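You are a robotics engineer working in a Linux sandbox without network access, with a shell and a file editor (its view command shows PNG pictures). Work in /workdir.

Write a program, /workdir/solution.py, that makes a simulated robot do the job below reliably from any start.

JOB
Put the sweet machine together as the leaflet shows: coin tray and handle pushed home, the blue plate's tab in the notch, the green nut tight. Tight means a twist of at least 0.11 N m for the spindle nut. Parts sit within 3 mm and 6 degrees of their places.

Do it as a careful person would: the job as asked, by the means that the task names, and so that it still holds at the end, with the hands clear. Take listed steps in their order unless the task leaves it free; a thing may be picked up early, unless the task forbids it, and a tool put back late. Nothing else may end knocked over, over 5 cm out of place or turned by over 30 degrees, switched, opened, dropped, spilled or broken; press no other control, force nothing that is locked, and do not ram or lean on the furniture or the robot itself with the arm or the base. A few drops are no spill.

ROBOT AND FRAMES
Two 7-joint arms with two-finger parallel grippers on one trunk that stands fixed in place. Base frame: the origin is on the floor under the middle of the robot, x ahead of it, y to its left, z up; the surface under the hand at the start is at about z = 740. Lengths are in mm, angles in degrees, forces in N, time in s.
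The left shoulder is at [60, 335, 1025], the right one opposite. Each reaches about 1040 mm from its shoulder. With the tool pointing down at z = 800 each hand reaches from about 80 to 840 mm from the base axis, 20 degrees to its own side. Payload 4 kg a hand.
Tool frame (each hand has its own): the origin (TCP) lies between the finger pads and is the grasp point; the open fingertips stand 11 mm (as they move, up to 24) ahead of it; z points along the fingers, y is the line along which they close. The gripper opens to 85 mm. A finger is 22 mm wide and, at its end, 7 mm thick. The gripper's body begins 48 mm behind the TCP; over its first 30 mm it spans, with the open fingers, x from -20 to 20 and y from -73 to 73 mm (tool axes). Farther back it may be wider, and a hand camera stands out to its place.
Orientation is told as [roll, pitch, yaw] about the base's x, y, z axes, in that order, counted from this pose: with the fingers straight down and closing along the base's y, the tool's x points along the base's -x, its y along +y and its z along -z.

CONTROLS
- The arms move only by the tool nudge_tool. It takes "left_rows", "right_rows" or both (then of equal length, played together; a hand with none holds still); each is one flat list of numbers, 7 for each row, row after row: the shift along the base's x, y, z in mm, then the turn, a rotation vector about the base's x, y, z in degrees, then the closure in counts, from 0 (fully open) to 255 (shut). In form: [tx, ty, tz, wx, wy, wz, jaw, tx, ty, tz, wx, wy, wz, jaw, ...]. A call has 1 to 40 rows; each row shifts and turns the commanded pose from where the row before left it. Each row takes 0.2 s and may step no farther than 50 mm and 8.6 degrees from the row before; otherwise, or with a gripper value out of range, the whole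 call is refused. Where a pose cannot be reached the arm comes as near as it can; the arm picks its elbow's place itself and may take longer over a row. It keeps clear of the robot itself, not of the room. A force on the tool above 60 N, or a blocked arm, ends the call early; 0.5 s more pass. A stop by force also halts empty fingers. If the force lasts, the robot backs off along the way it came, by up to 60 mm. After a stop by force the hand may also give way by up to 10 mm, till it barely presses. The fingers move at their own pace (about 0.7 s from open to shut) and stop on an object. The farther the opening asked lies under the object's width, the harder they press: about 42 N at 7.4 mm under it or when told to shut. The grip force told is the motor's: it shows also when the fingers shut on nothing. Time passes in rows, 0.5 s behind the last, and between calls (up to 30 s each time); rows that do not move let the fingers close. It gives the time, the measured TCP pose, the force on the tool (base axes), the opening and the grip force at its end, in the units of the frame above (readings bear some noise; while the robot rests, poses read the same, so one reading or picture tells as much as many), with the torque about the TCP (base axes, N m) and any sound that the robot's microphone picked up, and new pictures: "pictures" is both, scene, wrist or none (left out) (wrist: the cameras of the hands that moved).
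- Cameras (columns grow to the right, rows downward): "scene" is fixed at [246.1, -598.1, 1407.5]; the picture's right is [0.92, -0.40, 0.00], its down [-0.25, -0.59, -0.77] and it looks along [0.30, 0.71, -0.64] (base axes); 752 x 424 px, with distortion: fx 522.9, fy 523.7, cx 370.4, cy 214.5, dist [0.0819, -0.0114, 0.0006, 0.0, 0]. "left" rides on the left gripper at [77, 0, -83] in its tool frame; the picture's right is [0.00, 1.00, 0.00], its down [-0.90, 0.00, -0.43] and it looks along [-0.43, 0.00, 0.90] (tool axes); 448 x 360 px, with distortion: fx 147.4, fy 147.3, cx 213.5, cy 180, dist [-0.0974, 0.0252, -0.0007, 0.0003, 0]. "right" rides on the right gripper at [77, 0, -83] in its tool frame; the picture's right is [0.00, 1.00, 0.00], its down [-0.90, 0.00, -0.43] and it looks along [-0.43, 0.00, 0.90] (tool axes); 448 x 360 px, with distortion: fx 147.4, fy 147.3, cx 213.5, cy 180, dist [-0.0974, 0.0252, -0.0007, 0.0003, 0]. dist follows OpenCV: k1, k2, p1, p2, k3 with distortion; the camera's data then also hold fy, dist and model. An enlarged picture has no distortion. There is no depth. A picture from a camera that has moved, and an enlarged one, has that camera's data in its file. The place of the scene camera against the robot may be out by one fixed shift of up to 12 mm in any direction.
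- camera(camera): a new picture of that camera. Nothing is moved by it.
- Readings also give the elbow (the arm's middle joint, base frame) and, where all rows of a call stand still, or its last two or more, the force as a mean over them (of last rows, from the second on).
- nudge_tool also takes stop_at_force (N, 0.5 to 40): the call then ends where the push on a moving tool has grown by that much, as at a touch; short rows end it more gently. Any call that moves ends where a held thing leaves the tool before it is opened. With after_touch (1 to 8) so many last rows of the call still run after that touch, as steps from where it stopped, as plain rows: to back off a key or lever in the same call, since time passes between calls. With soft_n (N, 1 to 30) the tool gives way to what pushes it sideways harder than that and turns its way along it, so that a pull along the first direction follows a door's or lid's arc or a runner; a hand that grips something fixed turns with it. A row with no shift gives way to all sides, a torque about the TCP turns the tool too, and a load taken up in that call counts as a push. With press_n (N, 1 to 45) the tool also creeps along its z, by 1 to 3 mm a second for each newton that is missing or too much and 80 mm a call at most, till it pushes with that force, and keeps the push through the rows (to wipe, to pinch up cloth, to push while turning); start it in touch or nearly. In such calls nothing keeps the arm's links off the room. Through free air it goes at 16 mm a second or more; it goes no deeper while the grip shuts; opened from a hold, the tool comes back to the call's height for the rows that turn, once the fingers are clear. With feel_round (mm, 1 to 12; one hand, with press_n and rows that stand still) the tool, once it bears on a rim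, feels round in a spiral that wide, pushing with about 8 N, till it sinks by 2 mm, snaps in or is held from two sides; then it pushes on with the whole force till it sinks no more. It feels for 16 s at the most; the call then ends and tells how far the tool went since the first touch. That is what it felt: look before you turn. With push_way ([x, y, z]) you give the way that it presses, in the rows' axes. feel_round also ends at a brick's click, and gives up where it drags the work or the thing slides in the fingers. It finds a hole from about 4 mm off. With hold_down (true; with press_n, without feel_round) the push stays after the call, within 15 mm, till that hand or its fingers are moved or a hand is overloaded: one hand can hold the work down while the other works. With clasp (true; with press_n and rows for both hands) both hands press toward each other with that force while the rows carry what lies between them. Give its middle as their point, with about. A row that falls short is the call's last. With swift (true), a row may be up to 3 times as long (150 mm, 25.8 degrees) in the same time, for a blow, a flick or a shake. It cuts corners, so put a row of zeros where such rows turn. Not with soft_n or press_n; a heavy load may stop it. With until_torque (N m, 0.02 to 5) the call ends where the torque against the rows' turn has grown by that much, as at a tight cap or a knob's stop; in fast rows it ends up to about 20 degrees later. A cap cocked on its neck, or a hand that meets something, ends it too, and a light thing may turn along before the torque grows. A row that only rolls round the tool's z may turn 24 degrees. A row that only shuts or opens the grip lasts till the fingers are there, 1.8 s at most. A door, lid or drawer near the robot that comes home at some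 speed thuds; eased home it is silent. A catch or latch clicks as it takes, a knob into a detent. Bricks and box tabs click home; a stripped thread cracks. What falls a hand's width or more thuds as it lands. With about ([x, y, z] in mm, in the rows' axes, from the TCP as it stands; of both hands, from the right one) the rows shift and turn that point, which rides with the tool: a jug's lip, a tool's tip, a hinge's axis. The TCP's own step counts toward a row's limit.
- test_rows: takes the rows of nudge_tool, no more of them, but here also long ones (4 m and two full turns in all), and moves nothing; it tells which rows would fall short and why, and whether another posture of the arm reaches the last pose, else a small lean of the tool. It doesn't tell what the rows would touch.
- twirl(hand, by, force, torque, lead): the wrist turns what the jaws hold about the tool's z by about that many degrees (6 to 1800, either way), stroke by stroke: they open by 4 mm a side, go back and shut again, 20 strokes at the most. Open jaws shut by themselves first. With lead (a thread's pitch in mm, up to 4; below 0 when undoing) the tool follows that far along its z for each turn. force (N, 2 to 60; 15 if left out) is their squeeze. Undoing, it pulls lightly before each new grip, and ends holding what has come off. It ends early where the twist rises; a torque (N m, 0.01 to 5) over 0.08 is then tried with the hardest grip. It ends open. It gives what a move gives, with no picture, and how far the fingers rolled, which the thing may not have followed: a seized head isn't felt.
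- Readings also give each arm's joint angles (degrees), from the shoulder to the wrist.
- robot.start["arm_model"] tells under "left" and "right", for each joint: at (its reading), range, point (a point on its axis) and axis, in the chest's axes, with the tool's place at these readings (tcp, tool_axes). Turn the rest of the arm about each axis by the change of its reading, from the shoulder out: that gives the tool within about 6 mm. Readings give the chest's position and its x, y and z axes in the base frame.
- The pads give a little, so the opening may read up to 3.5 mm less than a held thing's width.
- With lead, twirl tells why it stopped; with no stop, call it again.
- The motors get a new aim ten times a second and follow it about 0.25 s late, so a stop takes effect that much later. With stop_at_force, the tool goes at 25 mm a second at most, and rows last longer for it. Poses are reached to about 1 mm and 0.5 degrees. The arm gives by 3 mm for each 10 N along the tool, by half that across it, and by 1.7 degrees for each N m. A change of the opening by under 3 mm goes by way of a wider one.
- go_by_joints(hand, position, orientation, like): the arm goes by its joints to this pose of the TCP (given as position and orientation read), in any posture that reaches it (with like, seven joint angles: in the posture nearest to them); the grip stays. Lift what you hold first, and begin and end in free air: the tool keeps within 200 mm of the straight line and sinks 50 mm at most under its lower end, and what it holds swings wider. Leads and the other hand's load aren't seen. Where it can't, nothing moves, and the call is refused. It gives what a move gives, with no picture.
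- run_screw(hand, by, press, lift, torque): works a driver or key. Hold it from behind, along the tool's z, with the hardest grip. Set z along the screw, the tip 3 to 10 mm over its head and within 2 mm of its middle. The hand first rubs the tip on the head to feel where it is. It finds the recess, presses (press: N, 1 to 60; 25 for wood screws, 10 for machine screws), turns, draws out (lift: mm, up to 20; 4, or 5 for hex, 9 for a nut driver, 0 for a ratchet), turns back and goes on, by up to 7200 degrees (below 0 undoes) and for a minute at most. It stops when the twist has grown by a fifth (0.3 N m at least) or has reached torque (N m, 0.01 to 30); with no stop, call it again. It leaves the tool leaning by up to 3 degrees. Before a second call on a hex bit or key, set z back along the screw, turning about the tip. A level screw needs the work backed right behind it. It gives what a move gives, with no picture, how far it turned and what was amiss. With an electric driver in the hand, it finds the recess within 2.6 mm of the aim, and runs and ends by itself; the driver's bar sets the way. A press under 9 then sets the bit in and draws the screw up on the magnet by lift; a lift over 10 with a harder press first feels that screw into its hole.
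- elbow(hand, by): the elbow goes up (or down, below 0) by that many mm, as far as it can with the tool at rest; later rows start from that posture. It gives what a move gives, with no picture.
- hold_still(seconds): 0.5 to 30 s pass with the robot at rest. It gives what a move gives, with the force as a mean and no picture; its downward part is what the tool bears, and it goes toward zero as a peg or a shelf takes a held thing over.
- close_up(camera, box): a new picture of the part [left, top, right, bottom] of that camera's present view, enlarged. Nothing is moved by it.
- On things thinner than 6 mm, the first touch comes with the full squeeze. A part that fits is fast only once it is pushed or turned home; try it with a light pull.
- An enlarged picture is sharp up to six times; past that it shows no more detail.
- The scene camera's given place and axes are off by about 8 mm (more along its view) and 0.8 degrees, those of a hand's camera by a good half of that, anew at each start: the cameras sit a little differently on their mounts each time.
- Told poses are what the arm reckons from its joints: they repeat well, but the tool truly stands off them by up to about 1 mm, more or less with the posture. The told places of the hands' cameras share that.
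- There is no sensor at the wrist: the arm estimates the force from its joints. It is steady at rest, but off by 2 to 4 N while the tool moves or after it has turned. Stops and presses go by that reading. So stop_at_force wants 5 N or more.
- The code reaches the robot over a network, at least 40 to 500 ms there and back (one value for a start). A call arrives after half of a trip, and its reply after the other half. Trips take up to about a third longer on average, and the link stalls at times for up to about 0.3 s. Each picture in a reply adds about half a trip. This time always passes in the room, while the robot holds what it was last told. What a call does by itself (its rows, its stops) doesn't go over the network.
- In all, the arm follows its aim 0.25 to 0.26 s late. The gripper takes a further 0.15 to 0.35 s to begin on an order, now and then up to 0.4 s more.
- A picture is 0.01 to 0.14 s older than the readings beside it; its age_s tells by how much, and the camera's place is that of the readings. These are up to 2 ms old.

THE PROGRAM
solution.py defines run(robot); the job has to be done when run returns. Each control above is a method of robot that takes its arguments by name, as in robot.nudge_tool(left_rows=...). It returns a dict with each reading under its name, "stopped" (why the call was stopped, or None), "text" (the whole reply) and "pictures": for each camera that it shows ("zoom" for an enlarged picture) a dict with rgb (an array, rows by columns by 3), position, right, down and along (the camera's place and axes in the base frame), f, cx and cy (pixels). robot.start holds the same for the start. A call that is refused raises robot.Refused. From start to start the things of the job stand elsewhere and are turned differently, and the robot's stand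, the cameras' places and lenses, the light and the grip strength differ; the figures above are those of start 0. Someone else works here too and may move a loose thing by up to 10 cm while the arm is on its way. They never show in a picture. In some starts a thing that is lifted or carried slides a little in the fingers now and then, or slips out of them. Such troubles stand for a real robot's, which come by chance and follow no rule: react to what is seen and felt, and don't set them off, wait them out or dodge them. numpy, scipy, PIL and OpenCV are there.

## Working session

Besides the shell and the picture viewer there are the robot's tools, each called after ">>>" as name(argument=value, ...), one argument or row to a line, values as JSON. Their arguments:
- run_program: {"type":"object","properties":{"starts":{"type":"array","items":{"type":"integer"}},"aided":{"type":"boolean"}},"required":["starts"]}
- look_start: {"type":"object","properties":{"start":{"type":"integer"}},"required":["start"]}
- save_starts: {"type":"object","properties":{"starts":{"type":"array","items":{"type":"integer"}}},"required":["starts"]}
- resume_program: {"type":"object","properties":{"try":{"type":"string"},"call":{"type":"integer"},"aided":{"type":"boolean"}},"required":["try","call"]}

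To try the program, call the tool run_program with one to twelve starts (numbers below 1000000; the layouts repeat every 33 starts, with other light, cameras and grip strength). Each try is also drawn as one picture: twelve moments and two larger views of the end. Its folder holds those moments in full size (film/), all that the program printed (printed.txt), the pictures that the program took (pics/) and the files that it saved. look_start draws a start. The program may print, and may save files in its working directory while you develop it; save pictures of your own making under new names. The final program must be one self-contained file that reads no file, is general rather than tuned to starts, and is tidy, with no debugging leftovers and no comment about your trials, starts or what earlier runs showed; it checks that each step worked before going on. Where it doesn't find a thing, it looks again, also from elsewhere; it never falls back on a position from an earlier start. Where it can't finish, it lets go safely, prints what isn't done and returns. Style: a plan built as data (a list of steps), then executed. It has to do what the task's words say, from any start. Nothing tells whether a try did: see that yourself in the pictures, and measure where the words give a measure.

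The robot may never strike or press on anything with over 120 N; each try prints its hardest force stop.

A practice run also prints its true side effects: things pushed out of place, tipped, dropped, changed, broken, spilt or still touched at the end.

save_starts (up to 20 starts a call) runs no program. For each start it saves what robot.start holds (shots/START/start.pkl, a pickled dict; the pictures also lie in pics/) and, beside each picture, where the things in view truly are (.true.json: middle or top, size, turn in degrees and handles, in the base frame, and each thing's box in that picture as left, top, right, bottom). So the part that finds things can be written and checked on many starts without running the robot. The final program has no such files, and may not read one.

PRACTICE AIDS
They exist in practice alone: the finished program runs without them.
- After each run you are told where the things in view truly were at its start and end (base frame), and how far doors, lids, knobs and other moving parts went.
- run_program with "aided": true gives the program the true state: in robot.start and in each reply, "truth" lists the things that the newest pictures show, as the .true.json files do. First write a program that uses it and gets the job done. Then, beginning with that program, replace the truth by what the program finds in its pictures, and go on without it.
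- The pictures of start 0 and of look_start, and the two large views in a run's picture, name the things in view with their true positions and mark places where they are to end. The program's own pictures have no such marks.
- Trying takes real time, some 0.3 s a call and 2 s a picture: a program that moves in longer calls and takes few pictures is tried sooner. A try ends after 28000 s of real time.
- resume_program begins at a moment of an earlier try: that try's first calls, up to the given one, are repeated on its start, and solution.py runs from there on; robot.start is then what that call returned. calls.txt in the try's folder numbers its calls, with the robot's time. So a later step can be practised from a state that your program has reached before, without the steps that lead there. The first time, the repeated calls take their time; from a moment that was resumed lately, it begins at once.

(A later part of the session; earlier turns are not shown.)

```bash
cd /workdir && wc -l src/*.py && cat src/f_task.py
```

```text
  237 src/a_geom.py
  119 src/b_parts.py
  255 src/c_vision.py
  150 src/d_arm.py
  176 src/e_plan.py
  538 src/f_task.py
   81 src/z_dev.py
 1556 total
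# ---------------------------------------------------------------- the work

Load = namedtuple("Load", "part grasp held")
Gate = namedtuple("Gate", "before after")

# Where each part is lined up and where it is then brought, as shifts from its seat.
GATES = {
    TRAY: [Gate((0, -83.5, 1.2), (0, 0, 0.1))],
    HANDLE: [Gate((0, -18, 0), (0, 0, 0))],
    GEAR: [Gate((0, 0, 73), (0, 0, 0))],
    WHEEL: [Gate((0, 0, 55), (0, 0, 0))],
    PLATE: [Gate((0, 0, 33), (0, 0, 20)), Gate((0, 0, 8), (0, 0, 0))],
    NUT: [Gate((0, 0, 18), (0, 0, 7.5))],
    GLOBE: [Gate((0, 0, 15.5), (0, 0, 0))],
    LID: [Gate((0, 0, 11), (0, 0, 0))],
}
ENTRIES = {TRAY: (0, -RUNS[TRAY], 1.2), HANDLE: (0, -RUNS[HANDLE], 0), GLOBE: (0, 0, 58)}

# Sideways shifts at which a part is tried at a gate, in turn.
TRIES = [(0, 0), (0, 0.9), (0, -0.9), (0.8, 0), (-0.8, 0), (0, 1.8), (0, -1.8), (0.8, 1), (-0.8, -1), (-0.8, 1),
         (0.8, -1), (0, 2.7), (0, -2.7), (1.6, 0), (-1.6, 0)]

STATIONS = [("right", pointing((490, -120, 1070), 0, 11)), ("left", pointing((490, 180, 1070), 0, 11)),
            ("left", pointing((600, 150, 1050), 0, 20)), ("left", pointing((400, 330, 1050), 0, 15)),
            ("right", pointing((600, -130, 1050), 0, 20)), ("right", pointing((400, -290, 1050), 0, 15)),
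            ("right", pointing((370, 20, 1020), 0, 10))]
# Heading from the arm's own bearing, tilt and height of the views that measure a camera's mount.
MOUNT_VIEWS = ((0, 20, 280), (-85, 0, 200), (-85, 15, 80), (0, 0, 80), (85, 15, 80), (85, 0, 200))

PITCH, THREAD_TURNS, STROKE, TIGHT = 1.25, 6, 270, 0.11
EMPTY_GAP = 1.5


def entry_of(part):
    return ENTRIES.get(part, GATES[part][0].before)


def host_of(part):
    return GLOBE if part is LID else BASE


class Assembly:
    def __init__(self, robot):
        self.robot = robot
        self.arms = {side: Arm(robot, side) for side in ("right", "left")}
        self.layout = Layout(list(self.arms.values()))
        self.frames = self.layout.frames
        self.arm, self.load, self.doubtful, self.screwed = None, None, None, 0.0
        self.fitted, self.calibrated, self.kept_free = [], [], ~self.layout.strange

    def loose(self):
        return [part for part in PARTS if part is not BASE and part not in self.fitted]

    # ------------------------------------------------------------ moving

    def use(self, arm):
        """Makes an arm the working one; the other goes out of the way."""
        if arm is not self.arm:
            for self.arm in self.arms.values():
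                if self.arm is not arm:
                    self.travel(self.arm.rest)
            self.arm = arm

    def travel(self, goal):
        """Goes up, across and down to a tool pose."""
        arm, step = self.arm, 22 if self.load else 35
        goal, body = arm.within_reach(goal), hand_skin(round(max(arm.opening, arm.gap)))
        if self.load:
            body = np.vstack([body, carry(self.load.held, self.load.part.skin)])
        for winding in arm.windings(goal):
            across = self.layout.lifted_clear([arm.aim] + between(arm.aim, goal, step, winding), body, low=bool(self.load))
            path = [arm.within_reach(tool) for ends in pairwise([arm.aim, *across, goal, goal])
                    for tool in between(*ends, 1.3 * step)]
            if arm.can_follow(path):
                return self.checked(arm.follow(path))
        high = [arm.within_reach(at_height(tool, max(TABLE + 330, tool[2, 3]))) for tool in (arm.aim, goal)]
        self.checked(arm.follow([arm.within_reach(tool) for tool in between(arm.aim, high[0], step)]))
        arm.repose(high[1])
        return self.checked(arm.move(goal, step))

    def checked(self, stopped):
        """Raises where a move was stopped or the fingers no longer hold their part as they should."""
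        if self.load and abs(self.arm.gap - self.load.grasp.grip.width) > 3.5:
            raise Trouble(f"the {self.load.part.name} is not firm in the fingers")
        if stopped:
            raise Trouble(stopped)

    # ------------------------------------------------------------ looking

    def view_of(self, part, frame, margin=15):
        screens = self.layout.screens(part)
        if self.load and self.load.part is not part and self.load.part.opaque:
            screens.append((self.load.part.bulk, self.arm.tool @ self.load.held))
        return self.arm.look_at(carry(frame, part.middle), part.size + margin, screens)

    def place(self, part, frame):
        """Notes where a part is; what is fitted to the base moves with it."""
        if part is BASE:
            for rider in self.fitted:
                self.frames[rider] = frame @ inverse(self.frames[BASE]) @ self.frames[rider]
        self.frames[part] = frame

    def search(self, part, wide, to_beat=0.0):
        """Looks closely at the likeliest places in a wide view; gives the merit of the best find so far."""
        options = candidates(wide, part)
        for option in options[:3]:
            middle = carry(option.frame, part.middle)
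            if (option.score > max(0.15, 0.7 * options[0].score, to_beat) and abs(middle[1] - wide.camera[1, 3]) < 200
                    and not any(length(middle[:2] - carry(frame, other.middle)[:2]) < 0.7 * other.radius
                                for other, frame in self.frames.items() if other.radius > part.radius)):
                found = recognise(self.view_of(part, option.frame), part, option.frame, 15,
                                  ON_TABLE if self.arm in self.calibrated else UPRIGHT)
                if found.score > SURE and option.score * found.score > to_beat:
                    to_beat = option.score * found.score
                    self.place(part, at_height(found.frame, TABLE))
        return to_beat

    def survey(self):
        """Finds the base and every loose part, from as many places as that takes."""
        merits, views = {part: 0.0 for part in [BASE] * (GEAR not in self.fitted) + self.loose()}, []
        for side, station in STATIONS:
            self.use(self.arms[side])
            self.arm.opening = 85
            self.travel(station)
            views.append(self.arm.look_wide())
            merits = {part: self.search(part, views[-1], merit) for part, merit in merits.items()}
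            if len(views) > 1 and all(merits.values()):
                return self.layout.map_table(views)
        raise Trouble("found no " + ", no ".join(part.name for part in merits if not merits[part]))

    def measure(self, part, swing=20):
        """Looks at a part where it should be, else round about; gives how far it was from there."""
        before = self.frames[part]
        found = recognise(self.view_of(part, before), part, before, 15, swing=swing)
        if found.score > SURE:
            self.place(part, found.frame)
        elif part in self.fitted or not self.search(part, self.arm.look_wide()):
            raise Trouble(f"the {part.name} is not where it was")
        return length(carry(self.frames[part], part.skin) - carry(before, part.skin)).max()

    def measure_load(self):
        """Looks how the held part lies in the fingers; gives how far that is from what was thought."""
        part, tool = self.load.part, self.arm.tool
        before = tool @ self.load.held
        view = self.view_of(part, before, 8)
        spread, pivot = HELD_FLAT if part in (TRAY, HANDLE) else HELD_ROUND, before @ self.load.grasp.grip.pivot
        found = best_fit(view, part, [before], spread, pivot)
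        if found.score < 0.9:
            guesses = [shifted(pivot, (x, 0, z, 0, pitch, 0)) @ before
                       for x, z, pitch in product(np.arange(-12, 13, 1.5), (-6, 0, 6), range(-15, 16, 5))]
            found = best_fit(view, part, [before] + likeliest(view, part, guesses), spread, pivot)
        if found.score < 0.5:
            raise Trouble(f"cannot see how the {part.name} lies in the fingers")
        self.load = self.load._replace(held=inverse(tool) @ found.frame)
        return length(carry(found.frame, part.skin) - carry(before, part.skin)).max()

    def calibrate(self, side):
        """Finds how a hand's camera sits on its mount, from views all round one part."""
        arm = self.arms[side]
        self.use(arm)
        part = min((WHEEL, PLATE), key=lambda target: length(self.frames[target][:3, 3] - arm.shoulder))
        frame, views = self.frames[part], []
        middle = carry(frame, part.middle)
        for heading, tilt, height in MOUNT_VIEWS:
            tool = pointing(middle, arm.bearing(pointing(middle)) + heading, tilt) @ flat(x=-height / 4, z=-height)
            while self.layout.crowding(arm.within_reach(tool), 85) > 0.3:
                tool = raised(tool, 15)
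            self.travel(raised(tool, 10))
            views.append(self.view_of(part, frame, 20))
        frame, change = fit(views, part, frame, ON_TABLE + MOUNT_PLAY, (12, 10, 8, 6, 4, 3, 2, 1.3, 0.8, 0.5, 0.5))
        for view in views:
            view.camera = view.camera @ pose(change[6:9], change[9:])
        if min(agreement(view, part, frame) for view in views) < SURE:
            raise Trouble(f"the {side} camera's views of the {part.name} disagree")
        arm.mount = arm.mount @ pose(change[6:9], change[9:])
        self.calibrated.append(arm)

    # ------------------------------------------------------------ taking and putting down

    def take(self, part, choose):
        """Grips a part by the grasp that choose gives for where it lies, after a close look."""
        for _ in range(4):
            grasp = choose()
            if np.isinf(grasp.cost):
                raise Trouble(f"cannot get at the {part.name}")
            self.use(grasp.arm)
            self.arm.opening = grasp.grip.opening
            self.travel(raised(self.frames[part] @ grasp.grip.tool, HOVER))
            if self.measure(part) < 8:
                break
        else:
            raise Trouble(f"the {part.name} does not stay put")
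        tool = self.frames[part] @ grasp.grip.tool
        self.checked(self.arm.move(self.arm.within_reach(raised(tool, 35))) or self.arm.move(tool, 5, stop_at_force=14))
        self.arm.open(0)
        x, _, z = carry(inverse(self.arm.tool), tool[:3, 3])
        self.load = Load(part, grasp, pose((x, 0, z)) @ inverse(grasp.grip.tool))
        self.checked(None)

    def lift(self):
        del self.frames[self.load.part]
        self.checked(self.arm.move(raised(self.arm.aim, 12), 4))

    def let_go(self):
        """Eases off, opens the fingers and draws them clear."""
        arm, load = self.arm, self.load
        self.place(load.part, arm.tool @ load.held)
        self.load = None
        if length(arm.aim[:3, 3] - arm.tool[:3, 3]) > 1:
            arm.move(pose(arm.tool[:3, 3] - arm.aim[:3, 3]) @ arm.aim)
        self.draw_back(load.grasp.grip.opening)

    def draw_back(self, opening):
        arm = self.arm
        arm.open(opening)
        self.checked(arm.follow([arm.within_reach(raised(arm.aim, height)) for height in (3, 8, 16, 28, 42, HOVER, HOVER)]))

    def put_down(self, spot):
        self.travel(raised(spot, 30) @ inverse(self.load.held))
        self.measure_load()
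        self.arm.move(raised(spot, -1) @ inverse(self.load.held), 4, stop_at_force=12)
        self.checked(None)
        part = self.load.part
        self.let_go()
        self.frames[part] = spot
        self.measure(part)

    def seat(self, part):
        return flat(*self.frames[host_of(part)][:2, 3], TABLE, yaw_of(self.frames[BASE])) @ part.seat

    def fitting_grasp(self, part, frame):
        route = [self.seat(part) @ pose(shift) for shift in (entry_of(part), GATES[part][-1].after)]
        return self.layout.best_grasp(part, frame, route, self.arm)

    def shift_aside(self, part, suits=lambda spot: True):
        """Moves a part to the nearest free spot that suits, turned so that it is easy to take again."""
        for spot in self.layout.free_spots(part, self.frames[part], self.kept_free):
            def choose():
                return self.layout.best_grasp(part, self.frames[part], [spot], self.arm)

            if choose().cost < np.inf and suits(spot):
                self.take(part, choose)
                self.lift()
                return self.put_down(spot @ self.load.grasp.spin)
        raise Trouble(f"no room to move the {part.name} to")

    # ------------------------------------------------------------ the base

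    def make_room(self):
        """Brings the base within reach with its front to the robot, and clears the tray's way."""
        for _ in range(10):
            stand = self.layout.best_stand(self.loose())
            if stand.frame is None:
                raise Trouble("there is no place for the base")
            self.kept_free = stand.room
            stays = stand.frame is self.frames[BASE]
            for part in stand.blockers:
                self.shift_aside(part)
            self.kept_free = np.zeros_like(stand.room)
            if stays:
                return
            if not stand.blockers:
                self.drag(stand.frame)
        raise Trouble("the base does not go where it is needed")

    def drag(self, stand):
        """Slides the base by its rim toward a stand, first shifting and then turning it, as far as one grip allows."""
        def course():
            halfway = flat(*stand[:3, 3], yaw_of(self.frames[BASE]))
            return (glide(self.frames[BASE], halfway, int(length(stand[:3, 3] - self.frames[BASE][:3, 3]) / 15) + 2)
                    + glide(halfway, stand, int(abs(wrap(yaw_of(stand) - yaw_of(halfway))) / 12) + 2)[1:])

        def costs(arm, grip):
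            each = np.array([arm.strain(raised(frame @ grip.tool, 25))
                             + self.layout.crowding(frame @ grip.tool, grip.opening, BASE) for frame in course()])
            return each[np.isfinite(np.cumsum(each))]

        def choose():
            options = [(arm, grip, costs(arm, grip)) for arm, grip in product(self.arms.values(), BASE.grips)]
            return min((Grasp(grip.cost + each.max() - len(each) / 2 if len(each) > 1 else np.inf, arm, grip, None)
                        for arm, grip, each in options), key=lambda grasp: grasp.cost)

        self.take(BASE, choose)
        arm, grip = self.arm, self.load.grasp.grip
        path = [arm.aim]
        for frame in course()[:len(costs(arm, grip))]:
            path += between(path[-1], raised(frame @ grip.tool, 4), 5, turn_step=5)
        arm.follow(path + [raised(path[-1], -4)], stop_at_force=38)
        self.let_go()
        self.place(BASE, flat(*self.frames[BASE][:2, 3], TABLE, yaw_of(self.frames[BASE])))
        self.measure(BASE, swing=40)

    # ------------------------------------------------------------ fitting

    def fit_part(self, part):
        """Takes a part, lines it up by eye and slides it onto its seat."""
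        if part not in self.fitted and np.isinf(self.fitting_grasp(part, self.frames[part]).cost):
            self.shift_aside(part, lambda spot: self.fitting_grasp(part, spot).cost < np.inf)
        self.take(part, lambda: self.fitting_grasp(part, self.frames[part]))
        self.doubtful = part
        if part in self.fitted:
            self.fitted.remove(part)
            del self.frames[part]
        else:
            self.lift()
            self.bring()
        if not all(self.pass_gate(gate) for gate in GATES[part]):
            self.arm.move(self.tool_at(entry_of(part)), 5)
            raise Trouble(f"the {part.name} does not go in")
        self.fitted.append(part)
        self.let_go()
        self.verify(part, GATES[part][-1].after)
        self.doubtful = None

    def keep_home(self, part):
        """Looks at a part that was fitted earlier, and fits it again if it has come loose."""
        self.doubtful = part
        if part in self.fitted and self.is_home(part):
            self.doubtful = None
        else:
            self.fit_part(part)

    def tool_at(self, shift):
        """The tool's pose that has the held part at a shift from its seat."""
        return self.seat(self.load.part) @ pose(shift) @ self.load.grasp.spin @ inverse(self.load.held)

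    def bring(self):
        """Carries the held part to where its way in begins, with a look at it and at what it goes onto."""
        arm, part = self.arm, self.load.part
        up, back = {TRAY: (50, 15), HANDLE: (45, 15), GLOBE: (15, 0)}.get(part, (22, part.radius + 10))
        for _ in range(3):
            entry = self.tool_at(entry_of(part))
            self.travel(pose(up * UP - back * around(heading_of(entry))) @ entry)
            if self.measure(host_of(part)) < 10:
                break
        self.measure_load()
        entry = self.tool_at(entry_of(part))
        self.checked(arm.move(arm.within_reach(raised(entry, 12))) or arm.move(entry, 5))

    def pass_gate(self, gate):
        """Slides the held part through a gate, trying a little to the side where it catches; tells if it went."""
        arm = self.arm
        self.checked(arm.move(self.tool_at(gate.before), 5))
        for number, (x, y) in enumerate(TRIES):
            if number % 5 == 0:
                self.measure_load()
            start, goal = self.tool_at(gate.before), self.tool_at(gate.after)
            way = unit(goal[:3, 3] - start[:3, 3])
            aside = x * start[:3, 1] + y * np.cross(way, start[:3, 1])
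            arm.settle(pose(aside) @ start, way)
            arm.move(pose(aside + 6.5 * way) @ start, 2)
            self.checked(None)
            if (arm.aim - arm.tool)[:3, 3] @ way < 1.6:
                arm.move(pose(aside + 1.5 * way) @ goal, 4, stop_at_force=12)
                self.checked(None)
                if (goal - arm.tool)[:3, 3] @ way < 2.2:
                    return True
            self.checked(arm.move(pose(aside) @ start, 4))
        return False

    def seating(self, part, expected=None):
        """Looks for a part on its way into the base, first in the pose expected; tells if it is there."""
        seat, way = self.seat(part), np.array(GATES[part][0].before, float)
        spread = IN_FRONT if part in RUNS else ON_SPINDLE
        found = NOTHING
        if expected is not None:
            found = best_fit(self.view_of(part, expected), part, [expected], spread, expected)
        if found.score < 0.85:
            view = self.view_of(part, seat @ pose(way / 2), 10 + length(way) / 3)
            guesses = [guess for share in np.linspace(0, 1, int(length(way) / 3) + 2)
                       for guess in turned(part, seat @ pose(share * way), 0 if part in RUNS else 180, (0, 0, 0))]
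            found = max([found] + [best_fit(view, part, [guess], spread, guess) for guess in likeliest(view, part, guesses)],
                        key=lambda sighting: sighting.score)
        if found.score > SURE:
            self.place(part, found.frame)
        return found.score > SURE

    def face(self, part, anew=False):
        """Has a camera look at a part's seat, from a new place if need be, and measures the base from there."""
        def station(arm):
            if part in RUNS:
                return arm.within_reach(self.frames[BASE] @ pointing((0, -170, 105), 90, 30))
            over = self.seat(part)[:3, 3] + (part.skin[:, 2].max() + entry_of(part)[2] + 35) * UP
            return arm.within_reach(pointing(over, arm.bearing(pointing(over)), 10))

        if anew or part in RUNS:
            self.use(min(self.arms.values(), key=lambda arm: arm.strain(station(arm)) + 2 * (arm is not self.arm)))
            if np.isinf(self.arm.strain(station(self.arm))):
                raise Trouble(f"cannot get a view of the {part.name}'s place")
            self.arm.opening = 85
            self.travel(station(self.arm))
        if part not in (GLOBE, LID):
            self.measure(BASE)

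    def is_home(self, part, wanted=(0, 0, 0)):
        """Looks whether a part has come all the way to the shift wanted from its seat."""
        self.face(part)
        seat = self.seat(part) @ pose(wanted)
        expected = seat if part in RUNS else seat @ flat(yaw=yaw_of(inverse(seat) @ self.frames[part]))
        if not self.seating(part, expected):
            raise Trouble(f"the {part.name} is not to be seen in its place")
        relative = inverse(seat) @ self.frames[part]
        short = np.max((carry(relative, part.skin) - part.skin) @ unit(np.array(GATES[part][0].before)))
        angle = length(turn_of(relative)) if part.period == 360 else lean_of(relative)
        _log('VERIFY', part.name, _f(relative[:3, 3]), _f(turn_of(relative)), '%.1f' % short)
        return short < 2.8 and angle < 5.5

    def verify(self, part, wanted=(0, 0, 0)):
        if not self.is_home(part, wanted):
            raise Trouble(f"the {part.name} does not sit right")

    def tighten(self):
        """Screws the nut down, stroke by stroke, till it stops and bears the twist."""
        def over_nut(arm):
            nut = flat(*self.frames[BASE][:2, 3], self.frames[NUT][2, 3], yaw_of(self.frames[NUT]))
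            return min((nut @ grip.tool for grip in NUT.grips if not grip.cost),
                       key=lambda tool: abs(wrap(heading_of(tool) - arm.bearing(tool) - STROKE / 2)))

        def sunk(angle):
            return PITCH * min((self.screwed + angle) / 360, THREAD_TURNS)

        self.use(min(self.arms.values(), key=lambda arm: length(arm.wrist(over_nut(arm))) - 10 * (arm is self.arm)))
        arm, grip = self.arm, NUT.grips[0]
        arm.opening = grip.opening
        self.travel(raised(over_nut(arm), 30))
        self.measure(BASE)
        if not self.seating(NUT, self.frames[NUT]):
            raise Trouble("the nut is not on the spindle")
        self.checked(arm.move(over_nut(arm), 5, stop_at_force=14))
        top, tight = raised(over_nut(arm), sunk(0)), False
        for _ in range(360 * (THREAD_TURNS + 2) // STROKE):
            arm.settle(raised(top, -sunk(0)), -UP)
            arm.open(0)
            if abs(arm.gap - grip.width) > 3.5:
                break
            free, angles = 360 * THREAD_TURNS - 90 - self.screwed, [0.0]
            while angles[-1] < STROKE:
                angles.append(min(STROKE, angles[-1] + (15 if angles[-1] < free else 2)))
            press = 0 if self.screwed else 1.5
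            stopped = arm.follow([raised(top, -sunk(angle) - press) @ flat(yaw=angle) for angle in angles],
                                 until_torque=0.7 if free > STROKE else 0.35)
            if stopped:
                arm.follow([arm.aim @ flat(yaw=angle) for angle in (0.5, 1, 1.5, 2, 2, 2)])
            twist = arm.twist
            arm.open(grip.opening)
            angle = wrap(heading_of(top) - heading_of(arm.aim) - STROKE / 2) + STROKE / 2
            self.screwed += angle
            tight = stopped and twist - arm.twist > 2.5 * TIGHT
            _log('STROKE %.0f relief %.2f' % (self.screwed, twist - arm.twist), bool(stopped))
            if tight:
                break
            top = top @ flat(yaw=wrap(angle, NUT.period))
            self.checked(arm.follow([arm.aim @ flat(yaw=back) for back in np.linspace(0, wrap(angle, NUT.period) - angle, 14)]))
        self.draw_back(grip.opening)
        if not tight:
            raise Trouble("the nut does not come tight")
        self.verify(NUT)
        self.verify(PLATE)

    def stand_back(self):
        for self.arm in (self.arm, *self.arms.values()):
            self.travel(self.arm.rest)

    # ------------------------------------------------------------ mishaps

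    def free_hand(self):
        """Puts down what the working hand holds, and draws the fingers clear."""
        arm, load = self.arm, self.load
        if load and load.part not in self.frames and arm.gap > EMPTY_GAP:
            self.load = load._replace(grasp=load.grasp._replace(grip=load.grasp.grip._replace(width=arm.gap)))
            for spot in self.layout.free_spots(load.part, arm.tool @ load.held, self.kept_free):
                tool = spot @ inverse(load.held)
                if arm.strain(tool) + self.layout.crowding(tool, load.grasp.grip.opening) < 3:
                    return self.put_down(spot)
        self.load = None
        self.draw_back(load.grasp.grip.opening if load else arm.opening)

    def recover(self):
        """Frees the hand after a mishap and looks the machine and the table over afresh."""
        self.free_hand()
        if self.doubtful:
            part = self.doubtful
            self.fitted = [other for other in self.fitted if other is not part]
            self.frames.pop(part, None)
            self.face(part, anew=True)
            if self.seating(part):
                self.fitted.append(part)
            else:
                self.doubtful = None
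        self.survey()
        if len(self.calibrated) == len(self.arms) and not self.fitted:
            self.make_room()


Step = namedtuple("Step", "what action arguments")

PLAN = [
    Step("find the parts", Assembly.survey, ()),
    Step("measure the left camera's mount", Assembly.calibrate, ("left",)),
    Step("measure the right camera's mount", Assembly.calibrate, ("right",)),
    Step("measure where the parts lie", Assembly.survey, ()),
    Step("make room in front of the base", Assembly.make_room, ()),
    Step("push the coin tray home", Assembly.fit_part, (TRAY,)),
    Step("bring the spindle within reach", Assembly.make_room, ()),
    Step("see that the coin tray is still home", Assembly.keep_home, (TRAY,)),
    Step("push the wing handle home", Assembly.fit_part, (HANDLE,)),
    Step("put the drive gear on the spindle", Assembly.fit_part, (GEAR,)),
    Step("put the pocket wheel on the spindle", Assembly.fit_part, (WHEEL,)),
    Step("put the cover plate on, its tab in the notch", Assembly.fit_part, (PLATE,)),
    Step("put the nut on the spindle", Assembly.fit_part, (NUT,)),
    Step("tighten the nut", Assembly.tighten, ()),
    Step("put the globe on", Assembly.fit_part, (GLOBE,)),
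    Step("put the lid on", Assembly.fit_part, (LID,)),
    Step("see that the coin tray is still home", Assembly.keep_home, (TRAY,)),
    Step("see that the wing handle is still home", Assembly.keep_home, (HANDLE,)),
    Step("take the hands away", Assembly.stand_back, ()),
]
ATTEMPTS = 4


def run(robot):
    job = Assembly(robot)
    for number, step in enumerate(PLAN):
        for attempt in range(ATTEMPTS):
            try:
                if attempt:
                    job.recover()
                step.action(job, *step.arguments)
                break
            except (Trouble, robot.Refused) as trouble:
                print(f"{step.what}: {trouble}")
        else:
            with suppress(Trouble, robot.Refused):
                job.free_hand()
                job.stand_back()
            print("Not done: " + "; ".join(left.what for left in PLAN[number:]))
            return
    print("The sweet machine is put together.")
```

```bash
cd /workdir && cat src/a_geom.py src/b_parts.py
```

```text
"""Assembles the sweet machine in the order of its leaflet.

The parts are found by fitting their shapes to the edges in the hand cameras' pictures.
Grasps are chosen by checking reach and clearance. PLAN, at the end, lists the steps.
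Lengths are in mm, angles in degrees, forces in N; poses are 4 x 4 matrices.
"""
from collections import namedtuple
from contextlib import suppress
from functools import lru_cache
from itertools import count, pairwise, product

import cv2
import numpy as np
from scipy.spatial.transform import Rotation

# ---------------------------------------------------------------- poses

UP = np.array([0.0, 0.0, 1.0])


def pose(position=(0, 0, 0), turn=(0, 0, 0)):
    """The pose with this position and this rotation vector."""
    result = np.eye(4)
    result[:3, :3] = cv2.Rodrigues(np.radians(np.asarray(turn, float)))[0]
    result[:3, 3] = position
    return result


def flat(x=0.0, y=0.0, z=0.0, yaw=0.0):
    return pose((x, y, z), (0, 0, yaw))


def inverse(frame):
    return np.linalg.inv(frame)


def carry(frame, points):
    """Points given in a frame, expressed in that frame's parent."""
    return np.asarray(points, float) @ frame[:3, :3].T + frame[:3, 3]


def turn_of(frame):
    return Rotation.from_matrix(frame[:3, :3]).as_rotvec(degrees=True)


def yaw_of(frame):
    return np.degrees(np.arctan2(frame[1, 0], frame[0, 0]))


def lean_of(frame):
    return np.degrees(np.arccos(np.clip(frame[2, 2], -1, 1)))


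def wrap(angle, period=360.0):
    return (angle + period / 2) % period - period / 2


def length(vectors):
    return np.linalg.norm(vectors, axis=-1)


def unit(vectors):
    return vectors / np.maximum(length(vectors), 1e-9)[..., None]


def around(angles):
    """Level unit vectors at these bearings."""
    angles = np.radians(angles)
    return np.stack([np.cos(angles), np.sin(angles), np.zeros_like(angles)], -1)


def spaced(start, end, pitch):
    """The middles of equal pieces, at most pitch long, between two points."""
    pieces = int(np.ceil(length(end - start) / pitch))
    return start + np.outer((np.arange(pieces) + 0.5) / pieces, end - start)


def joined(rows):
    return [np.concatenate(column) for column in zip(*rows)]


def ramp(values, low, high):
    return np.clip((values - low) / (high - low), 0, 1)


# ---------------------------------------------------------------- shapes

class Prism:
    """An upright convex body between two heights, less its holes; its edges may be rounded."""

    def __init__(self, low, high, holes, fillet):
        self.low, self.high, self.holes, self.fillet = low, high, holes, fillet

    def distance(self, points):
        """How far points lie outside (below zero: inside)."""
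        level = np.abs(points[..., 2:] - (self.low + self.high) / 2) - (self.high - self.low) / 2
        faces = np.concatenate([self.side_distances(points), level], -1) + self.fillet
        result = faces.max(-1)
        if self.fillet:
            result = np.minimum(result, 0) + length(np.maximum(faces, 0)) - self.fillet
        for hole in self.holes:
            result = np.maximum(result, -hole.distance(points))
        return result

    def span(self, points, rays, inset=0.0):
        """Where rays enter and leave the body, its holes aside."""
        enter, leave = self.side_span(points, rays, inset)
        rise = np.where(np.abs(rays[:, 2]) < 1e-9, 1e-9, rays[:, 2])
        ends = (np.array([[self.low + inset], [self.high - inset]]) - points[:, 2]) / rise
        return np.maximum(np.maximum(enter, ends.min(0)), 0), np.minimum(leave, ends.max(0))

    def hides(self, points, rays):
        enter, leave = self.span(points, rays, 0.35 * self.fillet)
        hidden = enter < leave
        for hole in self.holes:
            first, last = hole.span(points, rays)
            hidden &= ~((first <= enter + 1e-6) & (last >= leave - 1e-6))
        return hidden

    def edges(self, eye, pitch):
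        """Points on all edges, the edges' directions and the directions between their faces."""
        points, along, outward = self.outline(eye, pitch, self.low, self.high)
        if self.fillet:
            points = points - self.fillet * outward
            across = unit(np.cross(along, eye - points))
            outward = across * np.sign(np.sum(across * outward, 1))[:, None]
            points = points + self.fillet * outward
        return joined([(points, along, outward)] + [
            hole.outline(eye, pitch, max(hole.low, self.low), min(hole.high, self.high)) for hole in self.holes])


class Disc(Prism):
    def __init__(self, radius, low, high, holes=(), fillet=0.0, centre=(0, 0)):
        super().__init__(low, high, holes, fillet)
        self.radius, self.centre = radius, np.array([centre[0], centre[1], 0.0])

    def side_distances(self, points):
        return np.hypot(points[..., :1] - self.centre[0], points[..., 1:2] - self.centre[1]) - self.radius

    def side_span(self, points, rays, inset):
        offset, way = (points - self.centre)[:, :2], rays[:, :2]
        square = np.sum(way * way, 1) + 1e-12
        middle = -np.sum(offset * way, 1) / square
        half = np.sqrt(np.maximum(middle ** 2 - (np.sum(offset ** 2, 1) - (self.radius - inset) ** 2) / square, 0))
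        return middle - half, middle + half

    def outline(self, eye, pitch, low, high):
        radial = around(np.linspace(0, 360, int(6.3 * self.radius / pitch) + 4, endpoint=False))
        found = [(self.centre + self.radius * radial + height * UP, np.cross(UP, radial), radial + side * UP)
                 for height, side in ((low, -1), (high, 1))]
        x, y = (eye - self.centre)[:2]
        if np.hypot(x, y) > self.radius:
            graze = np.arccos(self.radius / np.hypot(x, y)) * np.array([-1, 1])
            for normal in around(np.degrees(np.arctan2(y, x) + graze)):
                foot = self.centre + self.radius * normal
                found.append(np.broadcast_arrays(spaced(foot + low * UP, foot + high * UP, pitch), UP, normal))
        return joined(found)


class Block(Prism):
    def __init__(self, corners, low, high, holes=(), fillet=0.0):
        super().__init__(low, high, holes, fillet)
        self.corners = np.array([(corner[0], corner[1], 0.0) for corner in corners])
        self.sides = unit(np.roll(self.corners, -1, 0) - self.corners)
        self.normals = np.cross(self.sides, UP)
        self.offsets = np.sum(self.normals * self.corners, 1)

    def side_distances(self, points):
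        return points @ self.normals.T - self.offsets

    def side_span(self, points, rays, inset):
        rate = rays @ self.normals.T
        rate[np.abs(rate) < 1e-9] = 1e-9
        meet = (self.offsets - inset - points @ self.normals.T) / rate
        return np.where(rate < 0, meet, -np.inf).max(1), np.where(rate > 0, meet, np.inf).min(1)

    def outline(self, eye, pitch, low, high):
        found = []
        for i, (corner, along, normal) in enumerate(zip(self.corners, self.sides, self.normals)):
            points = spaced(corner, self.corners[(i + 1) % len(self.corners)], pitch)
            found += [(points + low * UP, along, normal - UP), (points + high * UP, along, normal + UP)]
            if normal @ self.normals[i - 1] < 0.9:
                found.append((spaced(corner + low * UP, corner + high * UP, pitch), UP, normal + self.normals[i - 1]))
        counts = [len(points) for points, _, _ in found]
        points, along, outward = zip(*found)
        return np.concatenate(points), np.repeat(along, counts, 0), np.repeat(outward, counts, 0)


def box(x0, x1, y0, y1, low, high, holes=(), fillet=0.0):
    return Block([(x0, y0), (x1, y0), (x1, y1), (x0, y1)], low, high, holes, fillet)


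def bar(half_width, y0, y1, low, high, holes=(), fillet=0.0):
    return box(-half_width, half_width, y0, y1, low, high, holes, fillet)


def bore(radius, centre=(0, 0)):
    return Disc(radius, -1, 200, centre=centre)


def distance_to(solids, points):
    return np.min([solid.distance(points) for solid in solids], 0)


def hidden_by(solids, points, eye):
    rays = unit(eye - points)
    return np.any([solid.hides(points, rays) for solid in solids], 0)


def visible_edges(solids, eye, pitch, opaque=True):
    """Points on the outward edges of a shape that an eye sees, and the edges' directions."""
    points, along, outward = joined(solid.edges(eye, pitch) for solid in solids)
    outward = 0.2 * unit(outward)
    quarters = np.array([outward, -outward, np.cross(along, outward), np.cross(outward, along)])
    inside = distance_to(solids, points + quarters) < 0
    outside = points - np.sum(quarters * inside[..., None], 0)
    keep = (inside.sum(0) == 1) & (length(np.cross(unit(eye - points), along)) > 0.25)
    if opaque:
        keep[keep] = ~hidden_by(solids, outside[keep], eye)
    return points[keep], along[keep]


def skin(solids, pitch):
    """Points spread over the sides and faces of a shape."""
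    found = []
    for solid in solids:
        rim, _, outward = solid.outline(np.zeros(3), pitch, 0, 1)
        rim = rim[outward[:, 2] < 0]
        if isinstance(solid, Block):
            rim = np.vstack([rim, solid.corners])
        levels = int(np.ceil((solid.high - solid.low) / pitch / 1.5)) + 1
        found += [rim + height * UP for height in np.linspace(solid.low, solid.high, levels)]
        if not solid.holes:
            found += [(rim[::3] + rim.mean(0)) / 2 + height * UP for height in (solid.low, solid.high)]
    return np.concatenate(found)


# ---------------------------------------------------------------- the hand and the parts

TABLE = 740.0


def fingertip(gap):
    """How far the fingertips stand ahead of the TCP at this opening."""
    return np.sqrt(57.15 ** 2 - (gap / 2 - 5.7) ** 2) - 32.7


def finger_shape(gap, margin=0.0):
    tip = fingertip(gap) + margin
    links = ((11, 6.5, -37.5, 0), (7, 12, -44, -7), (14, 33, -56, -44))
    return [bar(half + margin, *sorted(side * (gap / 2 + np.array([-margin, thick + margin]))), tip + back, tip + front)
            for side in (-1, 1) for half, thick, back, front in links]


@lru_cache(maxsize=None)
def hand_skin(gap):
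    """Points on the hand, its camera and its wrist, in the tool frame."""
    knuckle = 62 + gap * 11 / 85
    return skin(finger_shape(gap) + [
        bar(18, -knuckle, knuckle, -100, -56), bar(20, -42, 42, -56, -48), box(-57, -30, -18, 18, -124, -82),
        box(30, 100, -18, 18, -116, -82), box(0, 80, -46, 46, -172, -140), Disc(46, -260, -100)], 16)


def pointing(position=(0, 0, 0), heading=0.0, tilt=0.0):
    """A tool pose: the camera stands out toward the heading, and the fingers lean that way by tilt."""
    return flat(*position, heading) @ pose(turn=(0, -tilt, 0)) @ pose(turn=(180, 0, 0))


Grip = namedtuple("Grip", "tool pivot width opening cost")


def grips(tip, width, opening, headings, tilts, period=360):
    """Tool poses in a part's frame with the fingertips at tip; the first tilt is liked best."""
    return [Grip(flat(yaw=spin) @ pointing(tip + 0.12 * abs(tilt) * UP, heading, tilt) @ flat(z=-fingertip(width)),
                 flat(yaw=spin) @ flat(*tip, heading), width, opening, abs(tilt - tilts[0]) / 20)
            for spin, heading, tilt in product(range(0, 360, period), headings, tilts)]


class Part:
    """A shape standing on z = 0, its colour, how it is held and where it sits in the base's frame.

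    Clarity is the share of its edges that a picture shows as a rule.
    The shape repeats every period degrees about z; with a period of 0 it is round.
    """

    def __init__(self, name, shape, colour, clarity, period, holds, seat=(0, 0, 0), bulk=None, opaque=True):
        self.name, self.shape, self.colour, self.clarity, self.period = name, shape, colour, clarity, period
        self.grips, self.seat, self.bulk, self.opaque = holds, pose(seat), bulk or shape, opaque
        self.skin = skin(self.bulk, 10)
        self.middle = (self.skin.min(0) + self.skin.max(0)) / 2
        self.radius = length((self.skin - self.middle)[:, :2]).max()
        self.size = length(self.skin - self.middle).max()


# Ranges of log(green), log(red / green) and log(blue / green), each counted from the table's.
RED = ((-1.2, 0.2), (0.4, 1.6), (-0.1, 0.4))
YELLOW = ((0.35, 1.3), (-0.4, 0.15), (-1.3, -0.2))
BLUE = ((-0.4, 0.7), (-1.0, -0.35), (0.5, 1.1))
GREEN = ((-0.3, 0.9), (-1.2, -0.5), (-0.5, -0.05))
WHITE = ((0.55, 1.6), (-0.38, -0.09), (0.06, 0.32))
CHROME = ((0.3, 1.6), (-0.38, -0.07), (0.06, 0.32))
GLASS = ((0.1, 1.3), (-0.35, -0.09), (0.08, 0.3))
BLACK = ((-1.2, 0.1), (-0.35, -0.1), (0.11, 0.32))
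BARE = ((-0.7, 0.45), (-0.08, 0.12), (-0.1, 0.08))

TEETH = [Block(carry(flat(yaw=spin), [(24, -3.06, 0), (28.1, -0.96, 0), (28.1, 0.96, 0), (24, 3.06, 0)]), 0, 8)
         for spin in range(0, 360, 15)]
POCKETS = [bore(10.8, centre) for centre in 31 * around(np.arange(0.0, 360, 90))]
SPINDLE_TOP, RING_TOP, SHAFT_END = 145.0, 119.0, -80.0

BASE = Part(
    "base",
    [bar(62, -62, 62, 2.5, 75, fillet=1), Disc(61, 75, 107, [bore(49.3)]),
     Disc(53.85, 107, RING_TOP, [bore(49.3), bar(10, 45, 56, 106, 120)]), Disc(4.15, 75, SPINDLE_TOP, fillet=1.5),
     bar(29.9, -64, -62, 33, 73), bar(4, SHAFT_END, -62, 49, 57, fillet=0.8), box(36, 55.2, -64.8, -62, 37, 62)],
    RED, 0.75, 360, grips(55 * around(45.0) + 81 * UP, 13.5, 34, (-45, 135), (0, 20), 90))
TRAY = Part(
    "coin tray",
    [bar(29.2, -29.8, 49.6, 1.1, 21, [bar(26.9, -27.5, 47.3, 3, 30)], 1.2),
     bar(33.9, -33.3, -30.4, 0, 26, fillet=0.8), bar(4.85, -50, -33.3, 1, 20, fillet=1.5)],
    BLACK, 0.62, 360, grips((0, -42.3, 4), 10, 32, (90,), (38,)) + grips((0, -47, 3), 10, 32, (90, 270), (0,)),
    seat=(0, -31.6, 5.3))
HANDLE = Part(
    "wing handle",
    [bar(22, -14.15, -1.45, 0.25, 15.7, fillet=4.3), bar(7.92, -1.5, 14, 0.15, 15.85)],
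    CHROME, 0.55, 360, grips((0, -4.7, 1.9), 44, 62, (90,), (18, 30)) + grips((0, -7, 2.5), 44, 62, (90, 270), (0,)),
    seat=(0, -79, 45))
GEAR = Part(
    "drive gear",
    [Disc(25.6, 0, 8, [bore(5.05)]), Disc(11, 8, 18, [bore(5.05)])] + TEETH,
    WHITE, 0.58, 15, grips((0, 0, 9.2), 22, 40, (0,), (0, 15), 30),
    seat=(0, 0, 75), bulk=[Disc(27, 0, 8), Disc(11, 8, 18, [bore(5)])])
WHEEL = Part(
    "pocket wheel",
    [Disc(47, 0, 10, [bore(5.03)] + POCKETS), Disc(12, 10, 22, [bore(5.03)])],
    YELLOW, 0.85, 90, grips((0, 0, 11.3), 24, 42, (0,), (0, 20), 30), seat=(0, 0, 93))
PLATE = Part(
    "cover plate",
    [Block(47 * around(np.linspace(12.66, 167.34, 21)), 0, 3), bar(7.75, 40, 53, 0, 3),
     Disc(16, 0, 3, [bore(5)]), Disc(11, 3, 15, [bore(5)])],
    BLUE, 0.85, 360, grips((0, 0, 4.2), 22, 40, (0,), (0, 20), 30), seat=(0, 0, 115))
NUT = Part(
    "spindle nut",
    [Block(15 * around(np.arange(0.0, 360, 45)), 3.6, 16, [bore(4.3)])],
    GREEN, 0.78, 45, grips((0, 0, 3.1), 28, 44, (22.5,), (0, 20), 45), seat=(0, 0, 130))
GLOBE = Part(
    "globe",
    [Disc(59, 0, 100, [bore(56)])],
    GLASS, 0.56, 0, grips((57.5, 0, 75.6), 5, 34, (90, 270), (0, 15), 30), seat=(0, 0, 107), opaque=False)
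LID = Part(
    "lid",
    [Disc(60.85, 7.45, 13.5, fillet=1.5), Disc(12.3, 29.3, 43.3, fillet=2.5), Disc(55, 0, 7.45)],
    RED, 0.88, 0, grips((0, 0, 26), 26, 46, (0,), (0, 20), 30), seat=(0, 0, 199.3))
PARTS = (BASE, LID, GLOBE, WHEEL, PLATE, GEAR, TRAY, NUT, HANDLE)
```

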